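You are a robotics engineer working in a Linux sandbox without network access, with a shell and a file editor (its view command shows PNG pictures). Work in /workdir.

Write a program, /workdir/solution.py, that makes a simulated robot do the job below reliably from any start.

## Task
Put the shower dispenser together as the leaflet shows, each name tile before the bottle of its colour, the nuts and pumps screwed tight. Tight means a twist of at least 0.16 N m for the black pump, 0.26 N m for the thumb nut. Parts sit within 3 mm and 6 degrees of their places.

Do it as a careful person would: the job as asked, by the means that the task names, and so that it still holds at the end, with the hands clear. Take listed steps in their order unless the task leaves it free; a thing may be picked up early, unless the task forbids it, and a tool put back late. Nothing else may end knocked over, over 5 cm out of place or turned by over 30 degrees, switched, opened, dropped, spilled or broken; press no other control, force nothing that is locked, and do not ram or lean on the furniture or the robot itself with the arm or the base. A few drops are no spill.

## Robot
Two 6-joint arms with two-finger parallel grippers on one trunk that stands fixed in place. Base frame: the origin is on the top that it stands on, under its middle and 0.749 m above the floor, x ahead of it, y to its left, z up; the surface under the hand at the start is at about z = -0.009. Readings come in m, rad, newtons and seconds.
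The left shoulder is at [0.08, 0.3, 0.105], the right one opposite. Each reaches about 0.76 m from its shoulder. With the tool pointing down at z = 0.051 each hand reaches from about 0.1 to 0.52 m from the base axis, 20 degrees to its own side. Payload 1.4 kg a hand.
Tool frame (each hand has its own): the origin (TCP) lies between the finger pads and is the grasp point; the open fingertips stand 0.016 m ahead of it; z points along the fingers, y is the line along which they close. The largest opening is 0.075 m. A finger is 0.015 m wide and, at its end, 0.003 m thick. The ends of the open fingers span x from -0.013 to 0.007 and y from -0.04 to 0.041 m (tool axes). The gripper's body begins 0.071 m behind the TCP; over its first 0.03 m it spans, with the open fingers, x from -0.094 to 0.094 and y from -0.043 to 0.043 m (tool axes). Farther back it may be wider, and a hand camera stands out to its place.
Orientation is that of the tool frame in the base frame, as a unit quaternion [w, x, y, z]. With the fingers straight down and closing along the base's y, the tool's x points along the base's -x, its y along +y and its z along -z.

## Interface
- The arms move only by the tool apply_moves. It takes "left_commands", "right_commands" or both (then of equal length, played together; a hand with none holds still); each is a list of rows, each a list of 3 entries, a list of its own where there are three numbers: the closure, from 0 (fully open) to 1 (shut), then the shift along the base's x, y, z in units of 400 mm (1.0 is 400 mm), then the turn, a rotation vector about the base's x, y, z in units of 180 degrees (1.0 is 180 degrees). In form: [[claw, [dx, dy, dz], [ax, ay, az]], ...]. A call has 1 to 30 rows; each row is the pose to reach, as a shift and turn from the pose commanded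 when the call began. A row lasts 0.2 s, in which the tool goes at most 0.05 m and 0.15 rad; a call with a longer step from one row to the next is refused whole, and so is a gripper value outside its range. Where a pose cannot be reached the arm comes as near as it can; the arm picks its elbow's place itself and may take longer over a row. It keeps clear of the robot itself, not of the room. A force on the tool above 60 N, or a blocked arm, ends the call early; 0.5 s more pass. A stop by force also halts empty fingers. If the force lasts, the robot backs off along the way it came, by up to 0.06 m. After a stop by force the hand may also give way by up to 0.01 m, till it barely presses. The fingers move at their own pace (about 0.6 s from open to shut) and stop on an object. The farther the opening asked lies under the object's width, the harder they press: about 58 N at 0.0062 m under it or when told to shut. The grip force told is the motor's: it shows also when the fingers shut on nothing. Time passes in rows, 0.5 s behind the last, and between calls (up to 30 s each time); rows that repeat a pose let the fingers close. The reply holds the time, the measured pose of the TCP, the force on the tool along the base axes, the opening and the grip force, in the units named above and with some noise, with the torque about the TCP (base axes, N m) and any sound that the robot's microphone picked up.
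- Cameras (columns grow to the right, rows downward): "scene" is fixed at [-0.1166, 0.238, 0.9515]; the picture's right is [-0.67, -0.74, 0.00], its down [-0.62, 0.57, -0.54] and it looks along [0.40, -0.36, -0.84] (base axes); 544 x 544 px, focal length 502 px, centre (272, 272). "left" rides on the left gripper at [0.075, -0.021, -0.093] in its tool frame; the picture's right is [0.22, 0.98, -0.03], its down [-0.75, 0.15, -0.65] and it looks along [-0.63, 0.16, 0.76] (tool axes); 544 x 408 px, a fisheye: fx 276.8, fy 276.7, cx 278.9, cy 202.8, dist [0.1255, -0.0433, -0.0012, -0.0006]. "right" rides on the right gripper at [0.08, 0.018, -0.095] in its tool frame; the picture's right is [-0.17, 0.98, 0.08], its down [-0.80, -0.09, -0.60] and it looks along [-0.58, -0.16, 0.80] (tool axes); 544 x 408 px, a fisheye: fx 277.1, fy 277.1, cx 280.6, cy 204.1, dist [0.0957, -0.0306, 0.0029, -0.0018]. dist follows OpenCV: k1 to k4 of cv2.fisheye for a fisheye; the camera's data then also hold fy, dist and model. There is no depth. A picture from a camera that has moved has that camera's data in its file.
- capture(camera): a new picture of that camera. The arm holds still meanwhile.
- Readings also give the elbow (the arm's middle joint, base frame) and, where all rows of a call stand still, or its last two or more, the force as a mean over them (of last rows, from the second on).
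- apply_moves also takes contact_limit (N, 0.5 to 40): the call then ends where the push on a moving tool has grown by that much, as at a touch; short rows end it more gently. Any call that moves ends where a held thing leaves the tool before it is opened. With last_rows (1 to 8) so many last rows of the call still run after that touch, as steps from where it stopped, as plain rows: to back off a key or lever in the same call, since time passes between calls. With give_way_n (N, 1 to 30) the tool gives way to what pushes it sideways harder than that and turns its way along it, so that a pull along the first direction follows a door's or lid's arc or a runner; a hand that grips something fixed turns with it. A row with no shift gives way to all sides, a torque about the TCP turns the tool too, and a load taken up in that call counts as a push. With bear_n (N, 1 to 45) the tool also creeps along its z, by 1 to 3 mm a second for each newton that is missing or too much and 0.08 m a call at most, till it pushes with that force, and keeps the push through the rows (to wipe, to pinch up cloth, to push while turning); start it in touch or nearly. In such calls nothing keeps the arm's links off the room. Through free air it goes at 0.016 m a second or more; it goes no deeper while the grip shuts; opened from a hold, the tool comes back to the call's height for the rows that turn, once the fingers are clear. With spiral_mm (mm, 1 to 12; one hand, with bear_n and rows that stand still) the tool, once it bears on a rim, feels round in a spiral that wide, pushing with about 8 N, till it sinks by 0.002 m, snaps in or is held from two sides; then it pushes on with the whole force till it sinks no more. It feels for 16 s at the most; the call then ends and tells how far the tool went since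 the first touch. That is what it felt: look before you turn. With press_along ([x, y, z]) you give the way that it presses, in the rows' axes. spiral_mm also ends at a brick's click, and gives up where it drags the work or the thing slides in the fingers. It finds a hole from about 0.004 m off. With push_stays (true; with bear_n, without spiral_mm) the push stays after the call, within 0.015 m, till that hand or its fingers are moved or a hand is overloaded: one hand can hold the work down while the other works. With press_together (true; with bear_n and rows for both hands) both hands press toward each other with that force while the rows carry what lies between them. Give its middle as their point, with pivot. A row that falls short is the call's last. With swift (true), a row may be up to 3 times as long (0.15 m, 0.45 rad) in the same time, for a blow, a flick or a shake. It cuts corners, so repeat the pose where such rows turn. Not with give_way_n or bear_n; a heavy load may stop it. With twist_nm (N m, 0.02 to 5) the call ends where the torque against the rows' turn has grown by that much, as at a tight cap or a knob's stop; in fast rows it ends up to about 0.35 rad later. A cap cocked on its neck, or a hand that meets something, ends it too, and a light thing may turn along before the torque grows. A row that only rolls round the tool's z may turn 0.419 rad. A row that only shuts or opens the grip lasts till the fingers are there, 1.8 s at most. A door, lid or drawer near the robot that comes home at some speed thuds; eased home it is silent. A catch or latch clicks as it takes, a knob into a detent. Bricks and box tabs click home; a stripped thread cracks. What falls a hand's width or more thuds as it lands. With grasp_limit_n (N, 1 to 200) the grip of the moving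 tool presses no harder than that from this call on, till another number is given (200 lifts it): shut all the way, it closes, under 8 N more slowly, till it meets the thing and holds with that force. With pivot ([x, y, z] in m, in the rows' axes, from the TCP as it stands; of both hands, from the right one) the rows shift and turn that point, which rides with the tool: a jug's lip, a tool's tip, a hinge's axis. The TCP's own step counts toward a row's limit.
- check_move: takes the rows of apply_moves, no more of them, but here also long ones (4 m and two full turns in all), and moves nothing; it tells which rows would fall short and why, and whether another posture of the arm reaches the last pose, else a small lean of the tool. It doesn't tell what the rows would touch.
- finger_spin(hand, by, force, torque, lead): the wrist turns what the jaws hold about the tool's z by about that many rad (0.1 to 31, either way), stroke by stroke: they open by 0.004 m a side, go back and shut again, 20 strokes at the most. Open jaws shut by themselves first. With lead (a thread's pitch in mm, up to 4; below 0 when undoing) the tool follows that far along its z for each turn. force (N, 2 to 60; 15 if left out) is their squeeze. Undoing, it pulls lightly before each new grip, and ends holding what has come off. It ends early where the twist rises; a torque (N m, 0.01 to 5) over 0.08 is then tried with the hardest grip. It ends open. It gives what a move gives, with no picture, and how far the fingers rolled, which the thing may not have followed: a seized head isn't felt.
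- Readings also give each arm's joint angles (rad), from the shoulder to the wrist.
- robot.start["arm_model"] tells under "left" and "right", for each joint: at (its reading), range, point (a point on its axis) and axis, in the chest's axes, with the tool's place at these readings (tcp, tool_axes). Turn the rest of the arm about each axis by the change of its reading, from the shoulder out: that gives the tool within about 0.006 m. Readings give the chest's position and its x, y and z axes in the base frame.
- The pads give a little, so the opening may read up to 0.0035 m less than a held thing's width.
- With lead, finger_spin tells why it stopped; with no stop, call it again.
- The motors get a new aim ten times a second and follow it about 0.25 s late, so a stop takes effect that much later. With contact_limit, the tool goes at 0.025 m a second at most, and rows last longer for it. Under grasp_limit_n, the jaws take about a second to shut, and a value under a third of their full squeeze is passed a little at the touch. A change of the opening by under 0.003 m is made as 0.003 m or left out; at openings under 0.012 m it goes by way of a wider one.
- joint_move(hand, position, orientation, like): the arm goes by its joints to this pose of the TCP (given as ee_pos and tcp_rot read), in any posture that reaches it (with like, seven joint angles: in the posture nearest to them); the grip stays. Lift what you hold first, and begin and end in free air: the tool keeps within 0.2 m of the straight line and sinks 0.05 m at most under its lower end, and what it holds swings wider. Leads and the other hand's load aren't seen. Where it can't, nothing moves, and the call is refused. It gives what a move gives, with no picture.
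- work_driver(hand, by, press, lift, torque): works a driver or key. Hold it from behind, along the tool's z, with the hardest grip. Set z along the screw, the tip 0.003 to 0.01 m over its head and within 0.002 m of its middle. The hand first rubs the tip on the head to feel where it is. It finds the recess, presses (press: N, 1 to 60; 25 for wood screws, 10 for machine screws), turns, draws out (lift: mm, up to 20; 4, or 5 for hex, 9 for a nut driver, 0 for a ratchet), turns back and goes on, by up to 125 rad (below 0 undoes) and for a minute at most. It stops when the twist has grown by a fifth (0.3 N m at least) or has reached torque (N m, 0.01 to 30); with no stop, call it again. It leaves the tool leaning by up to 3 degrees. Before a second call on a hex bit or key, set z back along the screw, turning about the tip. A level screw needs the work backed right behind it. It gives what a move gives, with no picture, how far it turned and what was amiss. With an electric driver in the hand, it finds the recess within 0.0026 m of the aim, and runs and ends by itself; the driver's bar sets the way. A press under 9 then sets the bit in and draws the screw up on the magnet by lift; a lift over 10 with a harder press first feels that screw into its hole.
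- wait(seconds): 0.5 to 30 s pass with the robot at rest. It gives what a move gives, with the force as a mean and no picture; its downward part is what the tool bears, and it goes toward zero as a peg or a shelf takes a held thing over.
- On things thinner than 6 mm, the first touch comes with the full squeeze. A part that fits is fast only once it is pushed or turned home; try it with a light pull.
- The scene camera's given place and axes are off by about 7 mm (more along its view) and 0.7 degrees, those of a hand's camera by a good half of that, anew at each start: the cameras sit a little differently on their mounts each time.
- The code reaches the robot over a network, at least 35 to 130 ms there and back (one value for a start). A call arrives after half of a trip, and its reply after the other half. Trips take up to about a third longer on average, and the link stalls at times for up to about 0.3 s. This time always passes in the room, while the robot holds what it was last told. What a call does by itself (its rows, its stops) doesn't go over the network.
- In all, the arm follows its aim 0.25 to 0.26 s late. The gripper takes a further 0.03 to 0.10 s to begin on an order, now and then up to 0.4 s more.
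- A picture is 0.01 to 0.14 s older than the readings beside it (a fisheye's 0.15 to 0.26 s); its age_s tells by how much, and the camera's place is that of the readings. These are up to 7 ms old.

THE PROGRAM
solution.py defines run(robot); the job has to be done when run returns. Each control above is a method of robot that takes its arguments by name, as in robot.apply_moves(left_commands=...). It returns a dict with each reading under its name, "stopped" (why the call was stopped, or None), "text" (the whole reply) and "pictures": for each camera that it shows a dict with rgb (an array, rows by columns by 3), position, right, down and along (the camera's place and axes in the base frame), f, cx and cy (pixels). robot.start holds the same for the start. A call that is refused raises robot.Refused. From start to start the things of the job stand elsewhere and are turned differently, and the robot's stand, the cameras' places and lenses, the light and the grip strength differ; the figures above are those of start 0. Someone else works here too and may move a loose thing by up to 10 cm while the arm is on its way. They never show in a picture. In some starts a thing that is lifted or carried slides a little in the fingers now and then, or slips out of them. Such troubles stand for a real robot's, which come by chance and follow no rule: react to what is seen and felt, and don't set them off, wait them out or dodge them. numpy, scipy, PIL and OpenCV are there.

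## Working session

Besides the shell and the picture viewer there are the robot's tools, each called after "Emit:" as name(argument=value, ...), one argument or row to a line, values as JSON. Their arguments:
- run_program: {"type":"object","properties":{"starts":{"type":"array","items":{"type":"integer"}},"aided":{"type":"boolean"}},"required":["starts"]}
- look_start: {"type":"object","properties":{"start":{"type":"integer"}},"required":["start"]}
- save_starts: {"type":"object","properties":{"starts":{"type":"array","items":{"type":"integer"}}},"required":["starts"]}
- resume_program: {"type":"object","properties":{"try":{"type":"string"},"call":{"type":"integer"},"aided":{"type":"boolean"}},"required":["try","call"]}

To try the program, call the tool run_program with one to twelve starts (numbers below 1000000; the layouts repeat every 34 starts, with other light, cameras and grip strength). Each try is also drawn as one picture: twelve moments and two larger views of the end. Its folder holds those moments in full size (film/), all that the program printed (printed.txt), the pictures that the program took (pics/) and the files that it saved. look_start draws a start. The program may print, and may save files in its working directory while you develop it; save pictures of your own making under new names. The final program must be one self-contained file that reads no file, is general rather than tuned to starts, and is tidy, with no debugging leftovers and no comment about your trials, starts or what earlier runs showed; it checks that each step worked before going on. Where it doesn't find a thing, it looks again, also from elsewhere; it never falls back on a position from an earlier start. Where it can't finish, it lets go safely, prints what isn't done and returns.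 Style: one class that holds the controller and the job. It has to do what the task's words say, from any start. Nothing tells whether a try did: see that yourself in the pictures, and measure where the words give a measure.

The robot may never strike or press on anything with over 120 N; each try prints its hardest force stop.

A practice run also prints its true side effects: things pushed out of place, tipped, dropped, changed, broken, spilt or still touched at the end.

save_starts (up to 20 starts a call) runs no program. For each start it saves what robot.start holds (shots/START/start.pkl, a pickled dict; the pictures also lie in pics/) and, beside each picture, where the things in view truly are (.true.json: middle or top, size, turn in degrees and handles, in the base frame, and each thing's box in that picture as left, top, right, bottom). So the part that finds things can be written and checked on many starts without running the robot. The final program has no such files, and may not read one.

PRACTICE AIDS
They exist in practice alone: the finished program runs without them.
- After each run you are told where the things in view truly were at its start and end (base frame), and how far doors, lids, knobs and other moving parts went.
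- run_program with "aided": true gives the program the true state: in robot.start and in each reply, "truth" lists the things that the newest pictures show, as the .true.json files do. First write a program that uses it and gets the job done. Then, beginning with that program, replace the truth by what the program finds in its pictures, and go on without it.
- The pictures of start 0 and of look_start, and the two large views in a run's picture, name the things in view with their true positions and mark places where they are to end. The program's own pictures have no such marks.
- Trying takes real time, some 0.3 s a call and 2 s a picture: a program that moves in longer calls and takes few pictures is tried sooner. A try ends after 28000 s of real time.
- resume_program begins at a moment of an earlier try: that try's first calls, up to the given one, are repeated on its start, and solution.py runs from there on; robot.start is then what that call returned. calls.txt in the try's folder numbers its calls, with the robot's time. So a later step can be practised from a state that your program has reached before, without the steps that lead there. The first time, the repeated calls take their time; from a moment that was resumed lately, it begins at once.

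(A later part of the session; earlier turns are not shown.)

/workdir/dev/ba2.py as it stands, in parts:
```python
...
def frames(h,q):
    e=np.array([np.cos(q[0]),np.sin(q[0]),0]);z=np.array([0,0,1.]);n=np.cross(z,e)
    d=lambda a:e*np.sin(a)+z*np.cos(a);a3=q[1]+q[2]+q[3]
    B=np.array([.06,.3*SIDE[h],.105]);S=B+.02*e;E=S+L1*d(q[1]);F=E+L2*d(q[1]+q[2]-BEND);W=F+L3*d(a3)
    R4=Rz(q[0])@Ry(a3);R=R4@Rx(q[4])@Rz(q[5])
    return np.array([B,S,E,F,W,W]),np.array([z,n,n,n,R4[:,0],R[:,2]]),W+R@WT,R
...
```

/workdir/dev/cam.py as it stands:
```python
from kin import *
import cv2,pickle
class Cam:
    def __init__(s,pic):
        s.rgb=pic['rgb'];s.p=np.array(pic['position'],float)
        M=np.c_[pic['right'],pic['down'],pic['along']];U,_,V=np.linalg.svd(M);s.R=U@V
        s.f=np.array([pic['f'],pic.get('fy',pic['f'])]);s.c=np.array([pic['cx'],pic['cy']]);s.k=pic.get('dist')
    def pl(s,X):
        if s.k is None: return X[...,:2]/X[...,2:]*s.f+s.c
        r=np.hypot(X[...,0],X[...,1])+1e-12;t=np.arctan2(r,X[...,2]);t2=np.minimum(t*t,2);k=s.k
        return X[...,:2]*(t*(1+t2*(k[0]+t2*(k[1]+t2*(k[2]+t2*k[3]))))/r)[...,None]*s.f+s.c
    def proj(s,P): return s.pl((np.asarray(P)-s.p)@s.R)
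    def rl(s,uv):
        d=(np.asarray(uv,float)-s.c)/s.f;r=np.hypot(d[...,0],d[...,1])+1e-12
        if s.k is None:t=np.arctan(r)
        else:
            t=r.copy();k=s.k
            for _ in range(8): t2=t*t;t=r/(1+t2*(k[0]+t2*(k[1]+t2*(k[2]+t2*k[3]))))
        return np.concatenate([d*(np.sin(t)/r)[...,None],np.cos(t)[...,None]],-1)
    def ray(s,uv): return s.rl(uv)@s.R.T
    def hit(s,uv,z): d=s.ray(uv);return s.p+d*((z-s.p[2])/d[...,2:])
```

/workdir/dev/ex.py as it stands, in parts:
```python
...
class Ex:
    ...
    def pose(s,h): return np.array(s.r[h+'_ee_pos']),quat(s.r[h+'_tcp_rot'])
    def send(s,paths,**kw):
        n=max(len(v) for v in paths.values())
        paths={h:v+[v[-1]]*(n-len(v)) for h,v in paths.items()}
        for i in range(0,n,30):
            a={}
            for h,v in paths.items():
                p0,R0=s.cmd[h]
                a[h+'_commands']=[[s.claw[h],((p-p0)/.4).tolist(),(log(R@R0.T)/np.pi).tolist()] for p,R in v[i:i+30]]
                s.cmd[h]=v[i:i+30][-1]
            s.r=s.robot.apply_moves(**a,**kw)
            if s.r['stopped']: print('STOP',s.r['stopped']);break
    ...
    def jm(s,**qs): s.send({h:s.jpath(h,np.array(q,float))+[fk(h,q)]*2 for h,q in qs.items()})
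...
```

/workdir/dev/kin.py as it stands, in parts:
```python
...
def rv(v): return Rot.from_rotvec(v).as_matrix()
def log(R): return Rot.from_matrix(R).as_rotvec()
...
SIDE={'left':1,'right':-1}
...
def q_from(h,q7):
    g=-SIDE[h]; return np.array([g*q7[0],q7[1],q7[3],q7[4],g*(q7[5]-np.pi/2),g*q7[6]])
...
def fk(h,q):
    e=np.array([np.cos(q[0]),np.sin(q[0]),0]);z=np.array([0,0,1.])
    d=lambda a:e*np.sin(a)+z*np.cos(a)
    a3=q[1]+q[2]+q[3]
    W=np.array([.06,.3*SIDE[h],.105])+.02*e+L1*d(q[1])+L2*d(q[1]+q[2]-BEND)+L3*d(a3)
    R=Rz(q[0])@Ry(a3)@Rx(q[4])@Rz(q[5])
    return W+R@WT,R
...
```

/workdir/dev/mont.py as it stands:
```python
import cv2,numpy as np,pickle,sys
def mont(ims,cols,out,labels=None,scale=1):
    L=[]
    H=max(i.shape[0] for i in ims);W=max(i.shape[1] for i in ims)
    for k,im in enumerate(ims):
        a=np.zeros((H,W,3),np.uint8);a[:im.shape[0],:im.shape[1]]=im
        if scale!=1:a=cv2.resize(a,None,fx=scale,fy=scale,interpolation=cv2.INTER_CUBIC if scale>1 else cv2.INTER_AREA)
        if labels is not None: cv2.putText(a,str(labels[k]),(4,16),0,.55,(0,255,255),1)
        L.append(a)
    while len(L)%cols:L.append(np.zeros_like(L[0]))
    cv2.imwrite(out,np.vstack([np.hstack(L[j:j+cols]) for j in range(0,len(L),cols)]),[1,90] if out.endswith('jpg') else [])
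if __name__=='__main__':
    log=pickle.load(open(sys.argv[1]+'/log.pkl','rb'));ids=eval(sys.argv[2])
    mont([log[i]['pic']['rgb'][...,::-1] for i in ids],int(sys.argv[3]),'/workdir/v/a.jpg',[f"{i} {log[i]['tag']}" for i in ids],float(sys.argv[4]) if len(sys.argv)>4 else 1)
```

```bash
cd /workdir && cat > solution.py <<'E'
import sys;sys.path.insert(0,'/workdir/dev')
from ex import *
def run(robot):
    e=Ex(robot);D=[]
    q0=np.array([0,0.1,1.3,1.35,0,0])
    e.jm(left=q0,right=q0)
    def step(ds,tag):
        e.send({h:[fk(h,q0+np.radians(d)*np.array([1,1,-1,1,1,1])) for d in ds] for h in SIDE})
        D.append((tag,e.r['clock'],ds[-1],[np.degrees(q_from(h,e.r[h+'_joint angles'])-q0)*np.array([1,1,-1,1,1,1]) for h in SIDE],[e.r[h+'_contact_force'] for h in SIDE]))
    for d in list(np.arange(0,2.6,.25))+list(np.arange(2.5,-2.6,-.25))+[-2.5]*6+[0]*6: step([d],'ramp')
    for d in [2,0,2,0,-2,-2,3,3,1,1,4,4]: step([d],'step')
    for a,b in [(4,-2),(-2,2),(2,-2),(-2,2)]: step(np.linspace(a,b,8),'slow');step([b],'slow')
    pickle.dump(D,open('d.pkl','wb'))
E
```

```text
(no output)
```

Emit:
run_program(
  starts=[3],
  aided=true,
)

```text
start 3: the program ran to its end; ended at 62 s after 65 calls; force stops 0; side effects: none; picture: runs/006_start3/film.png
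truly, at the start (base frame, m): orange bottle middle [0.253, 0.372, 0.063], turned 36.0 degrees; orange name tile middle [0.221, 0.277, 0.018], turned 84.0 degrees; cream bottle middle [0.438, 0.291, 0.063], turned -68.0 degrees; cream name tile middle [0.205, 0.12, 0.018], turned 84.0 degrees; teal bottle middle [0.45, -0.113, 0.063], turned 122.0 degrees; teal name tile middle [0.213, 0.198, 0.018], turned 84.0 degrees; locking bar middle [0.205, -0.089, 0.011], turned -87.0 degrees; black pump middle [0.319, -0.301, 0.023], turned -15.0 degrees; black pump middle [0.49, -0.322, 0.007], turned -18.0 degrees; black pump middle [0.174, -0.482, 0.022], turned 94.0 degrees; thumb nut middle [0.162, -0.357, 0.002], turned 13.0 degrees; thumb nut middle [0.142, -0.111, 0.002], turned -10.0 degrees; pump holder middle [0.363, -0.396, 0.046], turned -87.0 degrees; tile holder middle [0.213, 0.198, 0.002], turned -96.0 degrees; dispenser stand middle [0.322, -0.088, 0.062], turned -86.0 degrees; leaflet middle [0.626, -0.129, 0.123], turned -90.0 degrees
truly, at the end (base frame, m): orange bottle middle [0.253, 0.372, 0.063], turned 36.0 degrees; orange name tile middle [0.221, 0.277, 0.018], turned 84.0 degrees; cream bottle middle [0.438, 0.291, 0.063], turned -68.0 degrees; cream name tile middle [0.205, 0.12, 0.018], turned 84.0 degrees; teal bottle middle [0.45, -0.113, 0.063], turned 122.0 degrees; teal name tile middle [0.213, 0.198, 0.018], turned 84.0 degrees; locking bar middle [0.205, -0.089, 0.011], turned -87.0 degrees; black pump middle [0.319, -0.301, 0.023], turned -15.0 degrees; black pump middle [0.49, -0.322, 0.007], turned -18.0 degrees; black pump middle [0.174, -0.482, 0.022], turned 94.0 degrees; thumb nut middle [0.162, -0.357, 0.002], turned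 13.0 degrees; thumb nut middle [0.142, -0.111, 0.002], turned -10.0 degrees; pump holder middle [0.363, -0.396, 0.046], turned -87.0 degrees; tile holder middle [0.213, 0.198, 0.002], turned -96.0 degrees; dispenser stand middle [0.322, -0.088, 0.062], turned -86.0 degrees; leaflet middle [0.626, -0.129, 0.123], turned -90.0 degrees
```

```bash
cd /workdir && python3 - <<'E'
import pickle,cv2,numpy as np,glob
D=pickle.load(open(sorted(glob.glob('runs/*/d.pkl'))[-1],'rb'))
im=np.full((3*330,2*800,3),255,np.uint8)
for j in range(6):
    ox,oy=(j%2)*800,(j//2)*330+200
    for g in range(-2,5):cv2.line(im,(ox,oy-45*g),(ox+790,oy-45*g),(225,225,225))
    for k,col in((None,(0,0,0)),(0,(255,0,0)),(1,(0,0,255))):
        P=np.array([(ox+12*i+5,oy-45*(d[2] if k is None else d[3][k][j])) for i,d in enumerate(D)]).astype(np.int32)
        cv2.polylines(im,[P],False,col,1,cv2.LINE_AA)
        for p in P:cv2.circle(im,tuple(map(int,p)),2,col,-1)
cv2.imwrite('v/a.png',im)
E
```

```text
(no output)
```

View /workdir/v/a.png

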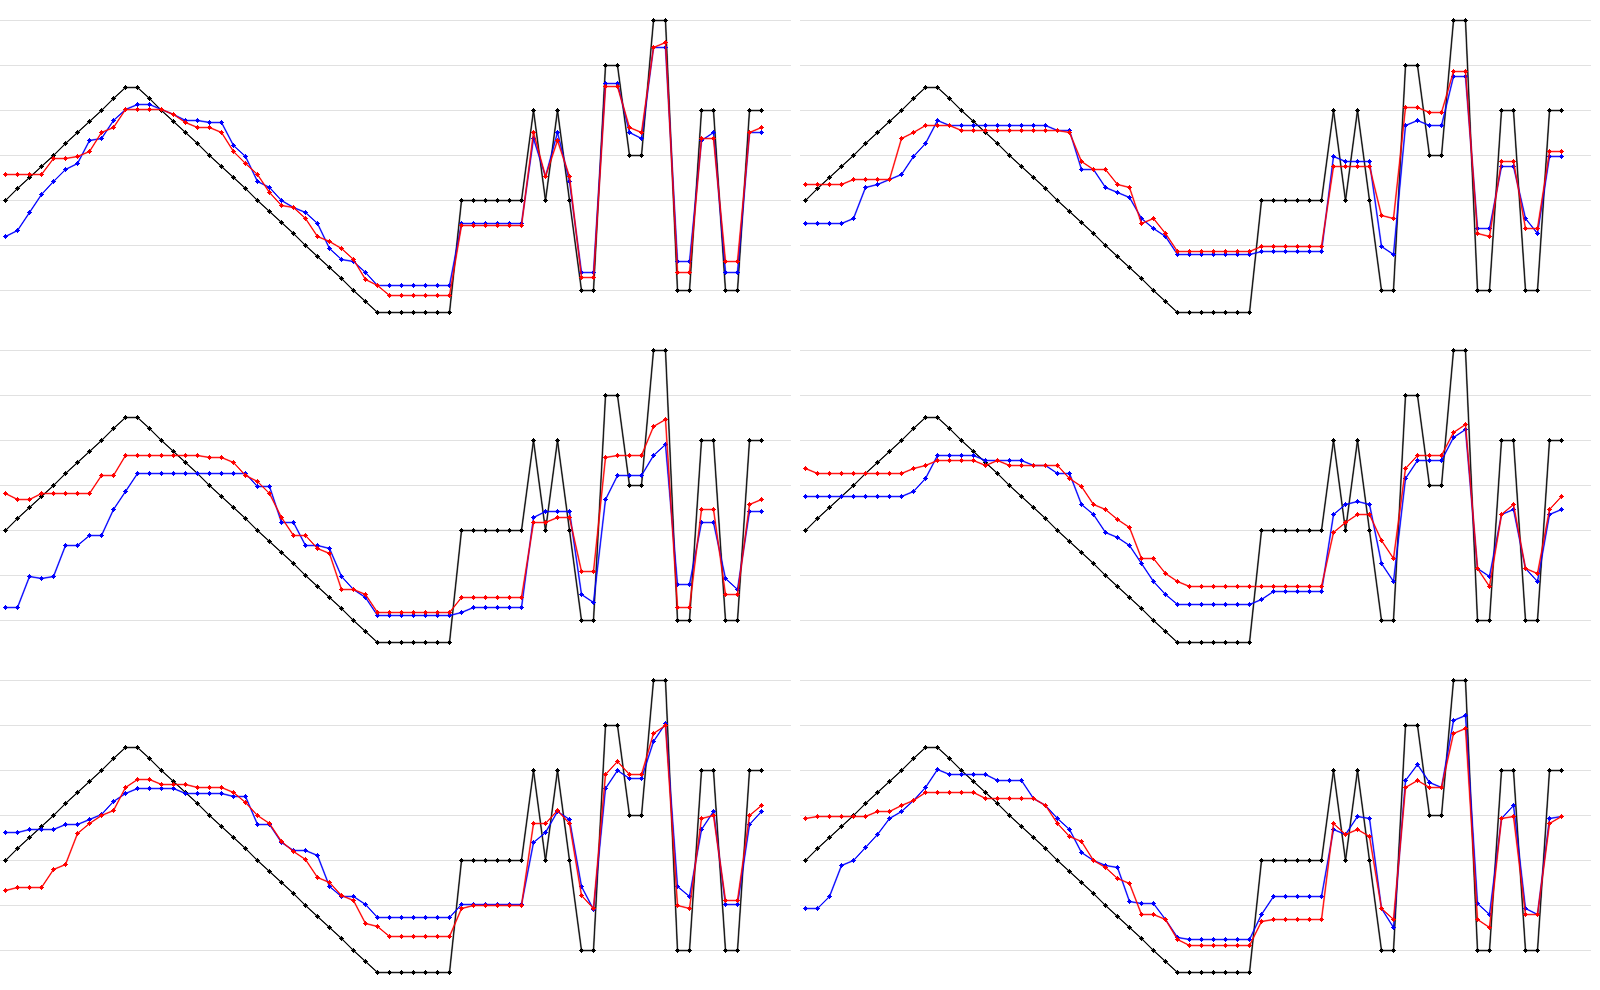

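```bash
cd /workdir && cat > solution.py <<'E'
import sys;sys.path.insert(0,'/workdir/dev')
from ex import *
def run(robot):
    e=Ex(robot);D=[];rng=np.random.default_rng(0)
    q0=np.array([0,0.1,1.3,1.35,0,0]);band=np.radians([.55,1.2,1.25,1.4,1.,.95])
    e.jm(left=q0,right=q0)
    Q=lambda h:q_from(h,e.r[h+'_joint angles'])
    def go(f,tag,t):
        b={h:Q(h) for h in SIDE};rows={h:f(h) for h in SIDE}
        e.send({h:[fk(h,q) for q in rows[h]] for h in SIDE})
        for h in SIDE: D.append((tag,h,np.degrees(Q(h)-t),1000*(e.pose(h)[0]-fk(h,t)[0]),np.degrees(b[h]-t),np.degrees(rows[h][0]-t)))
    sg=np.array([1,1,-1,1,1,1])
    for k in range(10):
        for tag,amps,rep in(('A',np.linspace(2.2,.8,10),1),('A2',np.linspace(3,1,10),1),('B',np.linspace(1.6,.7,8),2)):
            t=q0+np.radians(rng.uniform(-1,1,6))
            go(lambda h:[t+sg*band*a*(-1)**i for i,a in enumerate(amps) for _ in range(rep)]+[t],tag,t)
        for tag,rep,g0,kp in(('C',3,.85,0),('D',1,1.2,1)):
            t=q0+np.radians(rng.uniform(-1,1,6));G={h:np.full(6,g0) for h in SIDE}
            for it in range(4):
                b={h:t-Q(h) for h in SIDE}
                go(lambda h:[t+(kp*b[h]+np.sign(b[h])*band*G[h])*(np.abs(b[h])>.0018)]*rep+[t],tag+str(it),t)
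                for h in SIDE:
                    a=t-Q(h);G[h]+=np.where(np.abs(b[h])>.0018,np.where(a*b[h]>.6*b[h]**2,.15,0)+np.where(a*np.sign(b[h])<-.0018,-.12,0),0)
    pickle.dump(D,open('d.pkl','wb'))
    np.set_printoptions(precision=2,suppress=True,linewidth=150)
    for tag in sorted({d[0] for d in D}):
        a=np.array([d[2] for d in D if d[0]==tag]);p=np.array([d[3] for d in D if d[0]==tag])
        print(tag,a.mean(0),a.std(0),np.sqrt((p**2).mean(0)))
E
```

```text
(no output)
```

Emit:
run_program(
  starts=[3],
  aided=true,
)

```text
start 3: the program crashed; ended at 5 s after 3 calls; force stops 0; side effects: none; picture: runs/007_start3/film.png
truly, at the start (base frame, m): orange bottle middle [0.253, 0.372, 0.063], turned 36.0 degrees; orange name tile middle [0.221, 0.277, 0.018], turned 84.0 degrees; cream bottle middle [0.438, 0.291, 0.063], turned -68.0 degrees; cream name tile middle [0.205, 0.12, 0.018], turned 84.0 degrees; teal bottle middle [0.45, -0.113, 0.063], turned 122.0 degrees; teal name tile middle [0.213, 0.198, 0.018], turned 84.0 degrees; locking bar middle [0.205, -0.089, 0.011], turned -87.0 degrees; black pump middle [0.319, -0.301, 0.023], turned -15.0 degrees; black pump middle [0.49, -0.322, 0.007], turned -18.0 degrees; black pump middle [0.174, -0.482, 0.022], turned 94.0 degrees; thumb nut middle [0.162, -0.357, 0.002], turned 13.0 degrees; thumb nut middle [0.142, -0.111, 0.002], turned -10.0 degrees; pump holder middle [0.363, -0.396, 0.046], turned -87.0 degrees; tile holder middle [0.213, 0.198, 0.002], turned -96.0 degrees; dispenser stand middle [0.322, -0.088, 0.062], turned -86.0 degrees; leaflet middle [0.626, -0.129, 0.123], turned -90.0 degrees
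truly, at the end (base frame, m): orange bottle middle [0.253, 0.372, 0.063], turned 36.0 degrees; orange name tile middle [0.221, 0.277, 0.018], turned 84.0 degrees; cream bottle middle [0.438, 0.291, 0.063], turned -68.0 degrees; cream name tile middle [0.205, 0.12, 0.018], turned 84.0 degrees; teal bottle middle [0.45, -0.113, 0.063], turned 122.0 degrees; teal name tile middle [0.213, 0.198, 0.018], turned 84.0 degrees; locking bar middle [0.205, -0.089, 0.011], turned -87.0 degrees; black pump middle [0.319, -0.301, 0.023], turned -15.0 degrees; black pump middle [0.49, -0.322, 0.007], turned -18.0 degrees; black pump middle [0.174, -0.482, 0.022], turned 94.0 degrees; thumb nut middle [0.162, -0.357, 0.002], turned 13.0 degrees; thumb nut middle [0.142, -0.111, 0.002], turned -10.0 degrees; pump holder middle [0.363, -0.396, 0.046], turned -87.0 degrees; tile holder middle [0.213, 0.198, 0.002], turned -96.0 degrees; dispenser stand middle [0.322, -0.088, 0.062], turned -86.0 degrees; leaflet middle [0.626, -0.129, 0.123], turned -90.0 degrees
Traceback (most recent call last):
  File "solution.py", line 16, in run
    go(lambda h:[t+sg*band*a*(-1)**i for i,a in enumerate(amps) for _ in range(rep)]+[t],tag,t)
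    ~~^^^^^^^^^^^^^^^^^^^^^^^^^^^^^^^^^^^^^^^^^^^^^^^^^^^^^^^^^^^^^^^^^^^^^^^^^^^^^^^^^^^^^^^^^
  File "solution.py", line 10, in go
    e.send({h:[fk(h,q) for q in rows[h]] for h in SIDE})
    ~~~~~~^^^^^^^^^^^^^^^^^^^^^^^^^^^^^^^^^^^^^^^^^^^^^^
  File "/workdir/dev/ex.py", line 18, in send
    s.r=s.robot.apply_moves(**a,**kw)
        ~~~~~~~~~~~~~~~~~~~^^^^^^^^^^
Refused: row 2 steps farther than a row can; nothing moved
```

```bash
cd /workdir && sed -i "s/np.linspace(3,1,10)/np.linspace(1.7,1,14)/; s/range(10):/range(8):/" solution.py
```

```text
(no output)
```

Emit:
run_program(
  starts=[3],
  aided=true,
)

```text
start 3: the program crashed; ended at 18 s after 9 calls; force stops 0; side effects: none; picture: runs/008_start3/film.png
truly, at the start (base frame, m): orange bottle middle [0.253, 0.372, 0.063], turned 36.0 degrees; orange name tile middle [0.221, 0.277, 0.018], turned 84.0 degrees; cream bottle middle [0.438, 0.291, 0.063], turned -68.0 degrees; cream name tile middle [0.205, 0.12, 0.018], turned 84.0 degrees; teal bottle middle [0.45, -0.113, 0.063], turned 122.0 degrees; teal name tile middle [0.213, 0.198, 0.018], turned 84.0 degrees; locking bar middle [0.205, -0.089, 0.011], turned -87.0 degrees; black pump middle [0.319, -0.301, 0.023], turned -15.0 degrees; black pump middle [0.49, -0.322, 0.007], turned -18.0 degrees; black pump middle [0.174, -0.482, 0.022], turned 94.0 degrees; thumb nut middle [0.162, -0.357, 0.002], turned 13.0 degrees; thumb nut middle [0.142, -0.111, 0.002], turned -10.0 degrees; pump holder middle [0.363, -0.396, 0.046], turned -87.0 degrees; tile holder middle [0.213, 0.198, 0.002], turned -96.0 degrees; dispenser stand middle [0.322, -0.088, 0.062], turned -86.0 degrees; leaflet middle [0.626, -0.129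, 0.123], turned -90.0 degrees
truly, at the end (base frame, m): orange bottle middle [0.253, 0.372, 0.063], turned 36.0 degrees; orange name tile middle [0.221, 0.277, 0.018], turned 84.0 degrees; cream bottle middle [0.438, 0.291, 0.063], turned -68.0 degrees; cream name tile middle [0.205, 0.12, 0.018], turned 84.0 degrees; teal bottle middle [0.45, -0.113, 0.063], turned 122.0 degrees; teal name tile middle [0.213, 0.198, 0.018], turned 84.0 degrees; locking bar middle [0.205, -0.089, 0.011], turned -87.0 degrees; black pump middle [0.319, -0.301, 0.023], turned -15.0 degrees; black pump middle [0.49, -0.322, 0.007], turned -18.0 degrees; black pump middle [0.174, -0.482, 0.022], turned 94.0 degrees; thumb nut middle [0.162, -0.357, 0.002], turned 13.0 degrees; thumb nut middle [0.142, -0.111, 0.002], turned -10.0 degrees; pump holder middle [0.363, -0.396, 0.046], turned -87.0 degrees; tile holder middle [0.213, 0.198, 0.002], turned -96.0 degrees; dispenser stand middle [0.322, -0.088, 0.062], turned -86.0 degrees; leaflet middle [0.626, -0.129, 0.123], turned -90.0 degrees
Traceback (most recent call last):
  File "solution.py", line 21, in run
    go(lambda h:[t+(kp*b[h]+np.sign(b[h])*band*G[h])*(np.abs(b[h])>.0018)]*rep+[t],tag+str(it),t)
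    ~~^^^^^^^^^^^^^^^^^^^^^^^^^^^^^^^^^^^^^^^^^^^^^^^^^^^^^^^^^^^^^^^^^^^^^^^^^^^^^^^^^^^^^^^^^^^
  File "solution.py", line 10, in go
    e.send({h:[fk(h,q) for q in rows[h]] for h in SIDE})
    ~~~~~~^^^^^^^^^^^^^^^^^^^^^^^^^^^^^^^^^^^^^^^^^^^^^^
  File "/workdir/dev/ex.py", line 18, in send
    s.r=s.robot.apply_moves(**a,**kw)
        ~~~~~~~~~~~~~~~~~~~^^^^^^^^^^
Refused: row 1 steps farther than a row can; nothing moved
```

```bash
cd /workdir && python3 - <<'E'
s=open('dev/ex.py').read()
s=s.replace("""    def send(s,paths,**kw):
""","""    def send(s,paths,**kw):
        for h,v in paths.items():
            o=[s.cmd[h]]
            for p,R in v:
                p0,R0=o[-1];w=log(R@R0.T);n=int(max(np.linalg.norm(p-p0)/.049,np.linalg.norm(w)/.148))+1
                o+=[(p0+(p-p0)*i/n,rv(w*i/n)@R0) for i in range(1,n+1)]
            paths[h]=o[1:]
""")
open('dev/ex.py','w').write(s)
E
```

```text
(no output)
```

Emit:
run_program(
  starts=[3],
  aided=true,
)

```text
start 3: the program ran to its end; ended at 167 s after 89 calls; force stops 0; side effects: none; picture: runs/009_start3/film.png
truly, at the start (base frame, m): orange bottle middle [0.253, 0.372, 0.063], turned 36.0 degrees; orange name tile middle [0.221, 0.277, 0.018], turned 84.0 degrees; cream bottle middle [0.438, 0.291, 0.063], turned -68.0 degrees; cream name tile middle [0.205, 0.12, 0.018], turned 84.0 degrees; teal bottle middle [0.45, -0.113, 0.063], turned 122.0 degrees; teal name tile middle [0.213, 0.198, 0.018], turned 84.0 degrees; locking bar middle [0.205, -0.089, 0.011], turned -87.0 degrees; black pump middle [0.319, -0.301, 0.023], turned -15.0 degrees; black pump middle [0.49, -0.322, 0.007], turned -18.0 degrees; black pump middle [0.174, -0.482, 0.022], turned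 94.0 degrees; thumb nut middle [0.162, -0.357, 0.002], turned 13.0 degrees; thumb nut middle [0.142, -0.111, 0.002], turned -10.0 degrees; pump holder middle [0.363, -0.396, 0.046], turned -87.0 degrees; tile holder middle [0.213, 0.198, 0.002], turned -96.0 degrees; dispenser stand middle [0.322, -0.088, 0.062], turned -86.0 degrees; leaflet middle [0.626, -0.129, 0.123], turned -90.0 degrees
truly, at the end (base frame, m): orange bottle middle [0.253, 0.372, 0.063], turned 36.0 degrees; orange name tile middle [0.221, 0.277, 0.018], turned 84.0 degrees; cream bottle middle [0.438, 0.291, 0.063], turned -68.0 degrees; cream name tile middle [0.205, 0.12, 0.018], turned 84.0 degrees; teal bottle middle [0.45, -0.113, 0.063], turned 122.0 degrees; teal name tile middle [0.213, 0.198, 0.018], turned 84.0 degrees; locking bar middle [0.205, -0.089, 0.011], turned -87.0 degrees; black pump middle [0.319, -0.301, 0.023], turned -15.0 degrees; black pump middle [0.49, -0.322, 0.007], turned -18.0 degrees; black pump middle [0.174, -0.482, 0.022], turned 94.0 degrees; thumb nut middle [0.162, -0.357, 0.002], turned 13.0 degrees; thumb nut middle [0.142, -0.111, 0.002], turned -10.0 degrees; pump holder middle [0.363, -0.396, 0.046], turned -87.0 degrees; tile holder middle [0.213, 0.198, 0.002], turned -96.0 degrees; dispenser stand middle [0.322, -0.088, 0.062], turned -86.0 degrees; leaflet middle [0.626, -0.129, 0.123], turned -90.0 degrees
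A [0.07 0.34 0.43 0.06 0.2  0.05] [0.16 0.2  0.31 0.22 0.25 0.23] [1.37 0.84 4.15]
A2 [0.01 0.04 0.15 0.11 0.09 0.03] [0.22 0.37 0.26 0.32 0.3  0.25] [1.57 1.07 2.86]
B [-0.05  0.09  0.34 -0.12  0.05 -0.1 ] [0.07 0.13 0.21 0.18 0.07 0.08] [0.52 0.59 2.11]
C0 [-0.07  0.16  0.23 -0.02 -0.03  0.03] [0.17 0.18 0.26 0.26 0.2  0.24] [1.01 1.02 2.38]
C1 [-0.04  0.15  0.18 -0.03 -0.05  0.04] [0.16 0.19 0.26 0.21 0.13 0.13] [0.83 0.91 2.05]
C2 [-0.03  0.07  0.11 -0.04 -0.04  0.02] [0.08 0.18 0.34 0.14 0.07 0.12] [0.91 0.59 1.61]
C3 [-0.03  0.02  0.1   0.05 -0.03  0.  ] [0.07 0.16 0.18 0.1  0.05 0.06] [0.69 0.5  1.3 ]
D0 [-0.02  0.11  0.49 -0.02  0.06  0.02] [0.28 0.22 0.55 0.33 0.1  0.14] [2.64 1.61 4.33]
D1 [ 0.02  0.07  0.04 -0.08  0.04  0.03] [0.09 0.13 0.35 0.09 0.08 0.07] [0.82 0.75 1.79]
D2 [-0.02  0.06  0.09 -0.02  0.02  0.02] [0.11 0.12 0.14 0.12 0.12 0.09] [0.53 0.75 1.18]
D3 [0.   0.04 0.07 0.   0.02 0.01] [0.1  0.11 0.16 0.13 0.07 0.06] [0.38 0.65 0.97]
```

```bash
cd /workdir/dev
cat > g1.py <<'E'
from ba2 import *
from mont import mont
# stiffness
L=[l for l in pickle.load(open('../runs/005_start16/log.pkl','rb'))]
for h in SIDE:
    A=[];B=[]
    for l in L:
        if l['cam']!=h: continue
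        q=q_from(h,l['r'][h+'_joint angles']);P,Ax,p,R=frames(h,q)
        A.append(ik(h,*l['cmd'][h])-q);B.append(np.cross(Ax,p-P)@l['r'][h+'_contact_force']+Ax@l['r'][h+'_ft_torque'])
    A=np.array(A);B=np.array(B);print(h,np.array([np.polyfit(A[:,j],B[:,j],1) for j in range(6)]).T,np.array([np.corrcoef(A[:,j],B[:,j])[0,1] for j in range(6)]))
th={'right':np.radians([.38,.2,-.95,.3,.05,1.9]),'left':np.radians([.4,.35,-.5,1.1,.46,4.29])};mt=np.array([4.58,.5,-6.11])/1000
def gam(im): return (255*(im/255.)**.5).astype(np.uint8)
ims=[]
for i,ax in((80,0),(82,1),(84,1)):
    l=L[i];c=Cam(l['pic']);q=q_from('left',l['r']['left_joint angles']);p0,R0=fk('left',q);p,R=fk('left',q+th['left'])
    c.p=p+R@(R0.T@(c.p-p0)+mt);c.R=R@rv(np.radians([-.14,-.39,0]))@R0.T@c.R
    p,R=fk('right',q_from('right',l['r']['right_joint angles'])+th['right']);print(R.T@(c.p-p))
    a,z=np.meshgrid(np.arange(-.13,.13,.0005),np.arange(-.29,.03,.0005))
    G=np.stack([a,0*a,z] if ax==0 else [0*a-.03,a,z],-1)
    im=gam(cv2.remap(c.rgb[...,::-1],c.proj(G@R.T+p).astype(np.float32),None,cv2.INTER_CUBIC))
    for u in range(-12,13,2):
        for w in range(-28,3,2): cv2.circle(im,((u+13)*20,(w+29)*20),2 if u%10==0 and w%10==0 else 1,(0,255,255) if u and w else (0,0,255),-1)
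    ims.append(im)
mont(ims,3,'../v/a.jpg')
ims=[]
for i in (12,3,16,4,10):
    c=Cam(pickle.load(open(f'../shots/{i}/start.pkl','rb'))['pictures']['scene']);print(c.p)
    a,z=np.meshgrid(np.arange(-.35,.25,.002),np.arange(1.05,-.05,-.002))
    im=gam(cv2.remap(c.rgb[...,::-1],c.proj(np.stack([a,0*a,z],-1)).astype(np.float32),None,cv2.INTER_CUBIC))
    for u in range(-3,3):
        for w in range(11): cv2.circle(im,(175+50*u,525-50*w),2,(0,255,255) if u and w else (0,0,255),-1)
    ims.append(im)
mont(ims,5,'../v/b.jpg')
E
python3 g1.py
```

```text
left [[-29.77  14.48 -57.22  10.15   2.21  -6.36]
 [  0.06  -0.09  -0.11   0.03  -0.05   0.02]] [-0.44  0.34 -0.81  0.3   0.16 -0.47]
right [[-23.59   5.63 -55.85   2.92  -3.39  -3.38]
 [  0.02   0.06  -0.07   0.03   0.01  -0.02]] [-0.21  0.18 -0.86  0.08 -0.25 -0.21]
[ 0.03  0.37 -0.04]
[ 0.33 -0.07 -0.04]
[-0.41  0.08 -0.04]
[-1.81  1.33  1.56]
[-0.25  0.6   1.25]
[-0.51  1.18  0.38]
[-0.   -0.43  0.83]
[-0.08  0.22  1.13]
```

View /workdir/v/a.jpg

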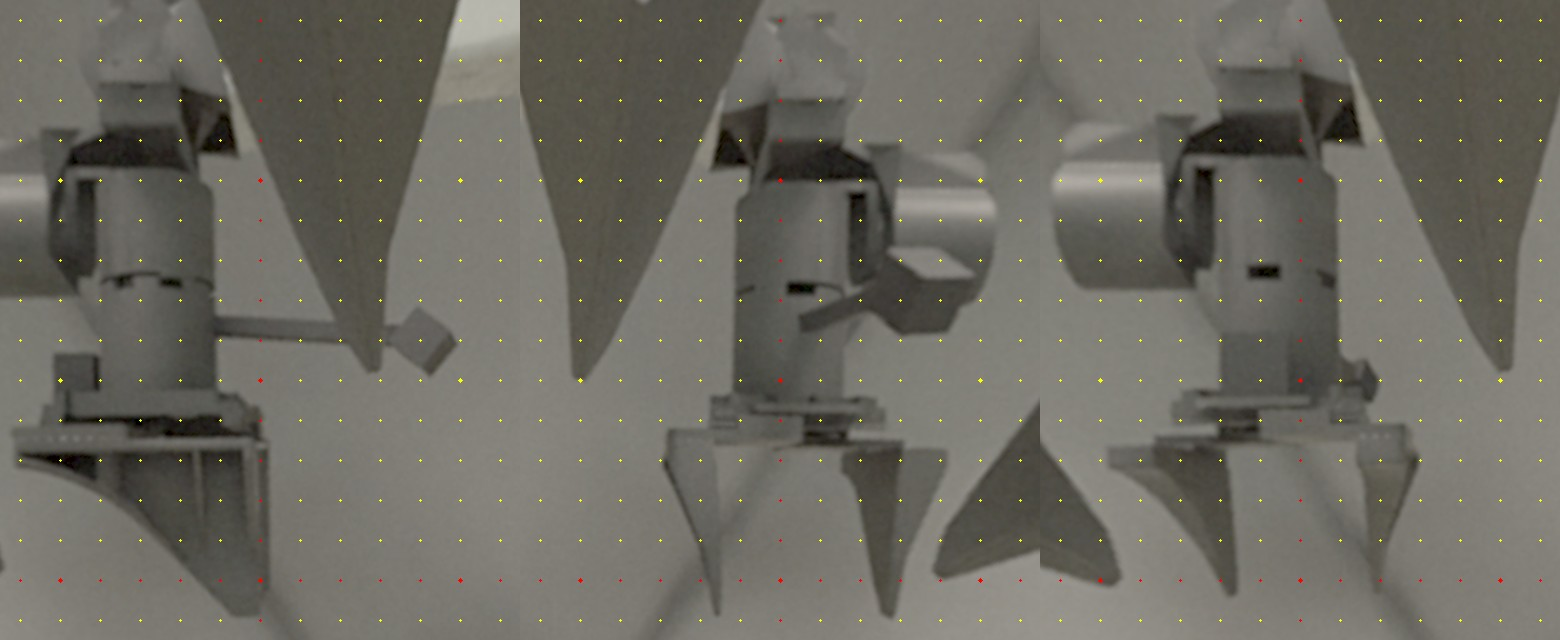

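View /workdir/v/b.jpg

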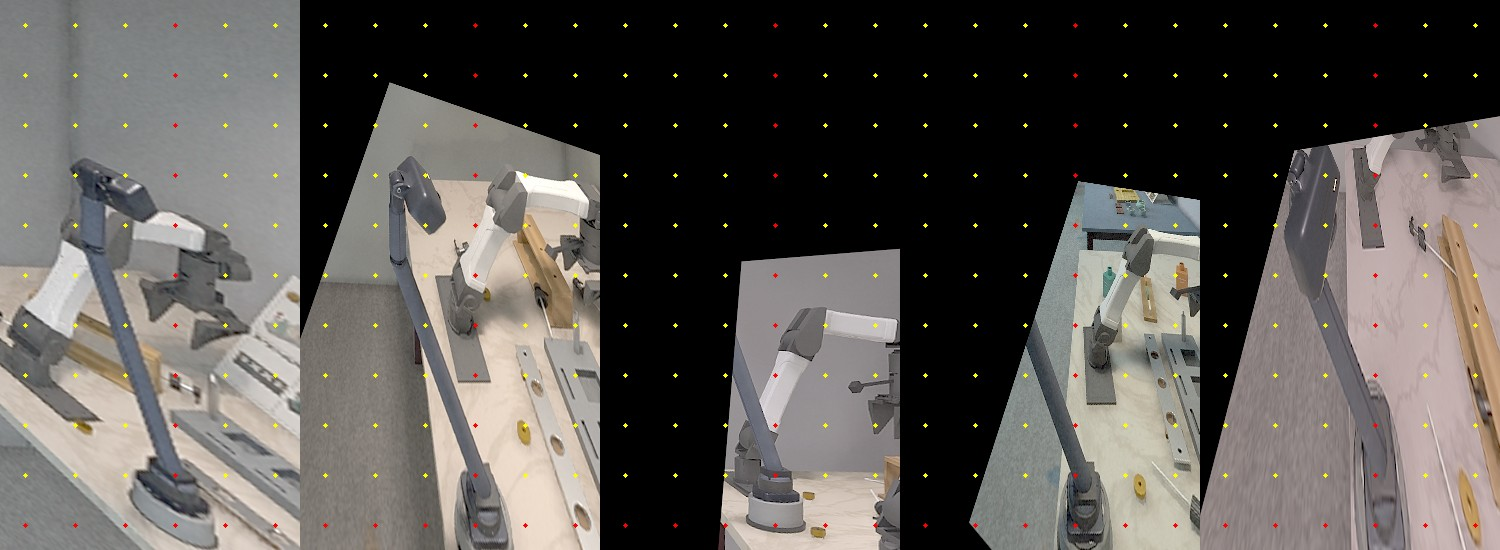

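```bash
cd /workdir/dev
cat > g2.py <<'E'
from cam import *
from mont import mont
import sys;sys.path.insert(0,'..')
from lay import things
def gam(im): return (255*(im/255.)**.6).astype(np.uint8)
ims=[]
for i,z0 in ((12,-.749),(12,0),(10,-.749),(10,0),(5,-.749),(5,-.009),(19,-.749),(19,-.007),(26,-.003),(41,0)):
    c=Cam(pickle.load(open(f'../shots/{i}/start.pkl','rb'))['pictures']['scene'])
    y,x=np.meshgrid(np.arange(1.4,-1.4,-.0075),np.arange(1.3,-.5,-.0075))
    im=gam(cv2.remap(c.rgb[...,::-1],c.proj(np.stack([x,y,0*x+z0],-1)).astype(np.float32),None,cv2.INTER_CUBIC))
    P=lambda x,y:(int((1.4-y)/.0075),int((1.3-x)/.0075))
    for u in range(-2,7):
        for w in range(-6,7): cv2.circle(im,P(u*.2,w*.2),1,(0,255,255) if u and w else (0,0,255),-1)
    ims.append(im)
mont(ims,4,'../v/b.jpg',['12 floor','12','10 floor','10','5 floor','5','19 floor','19','26','41'])
E
python3 g2.py
```

```text
(no output)
```

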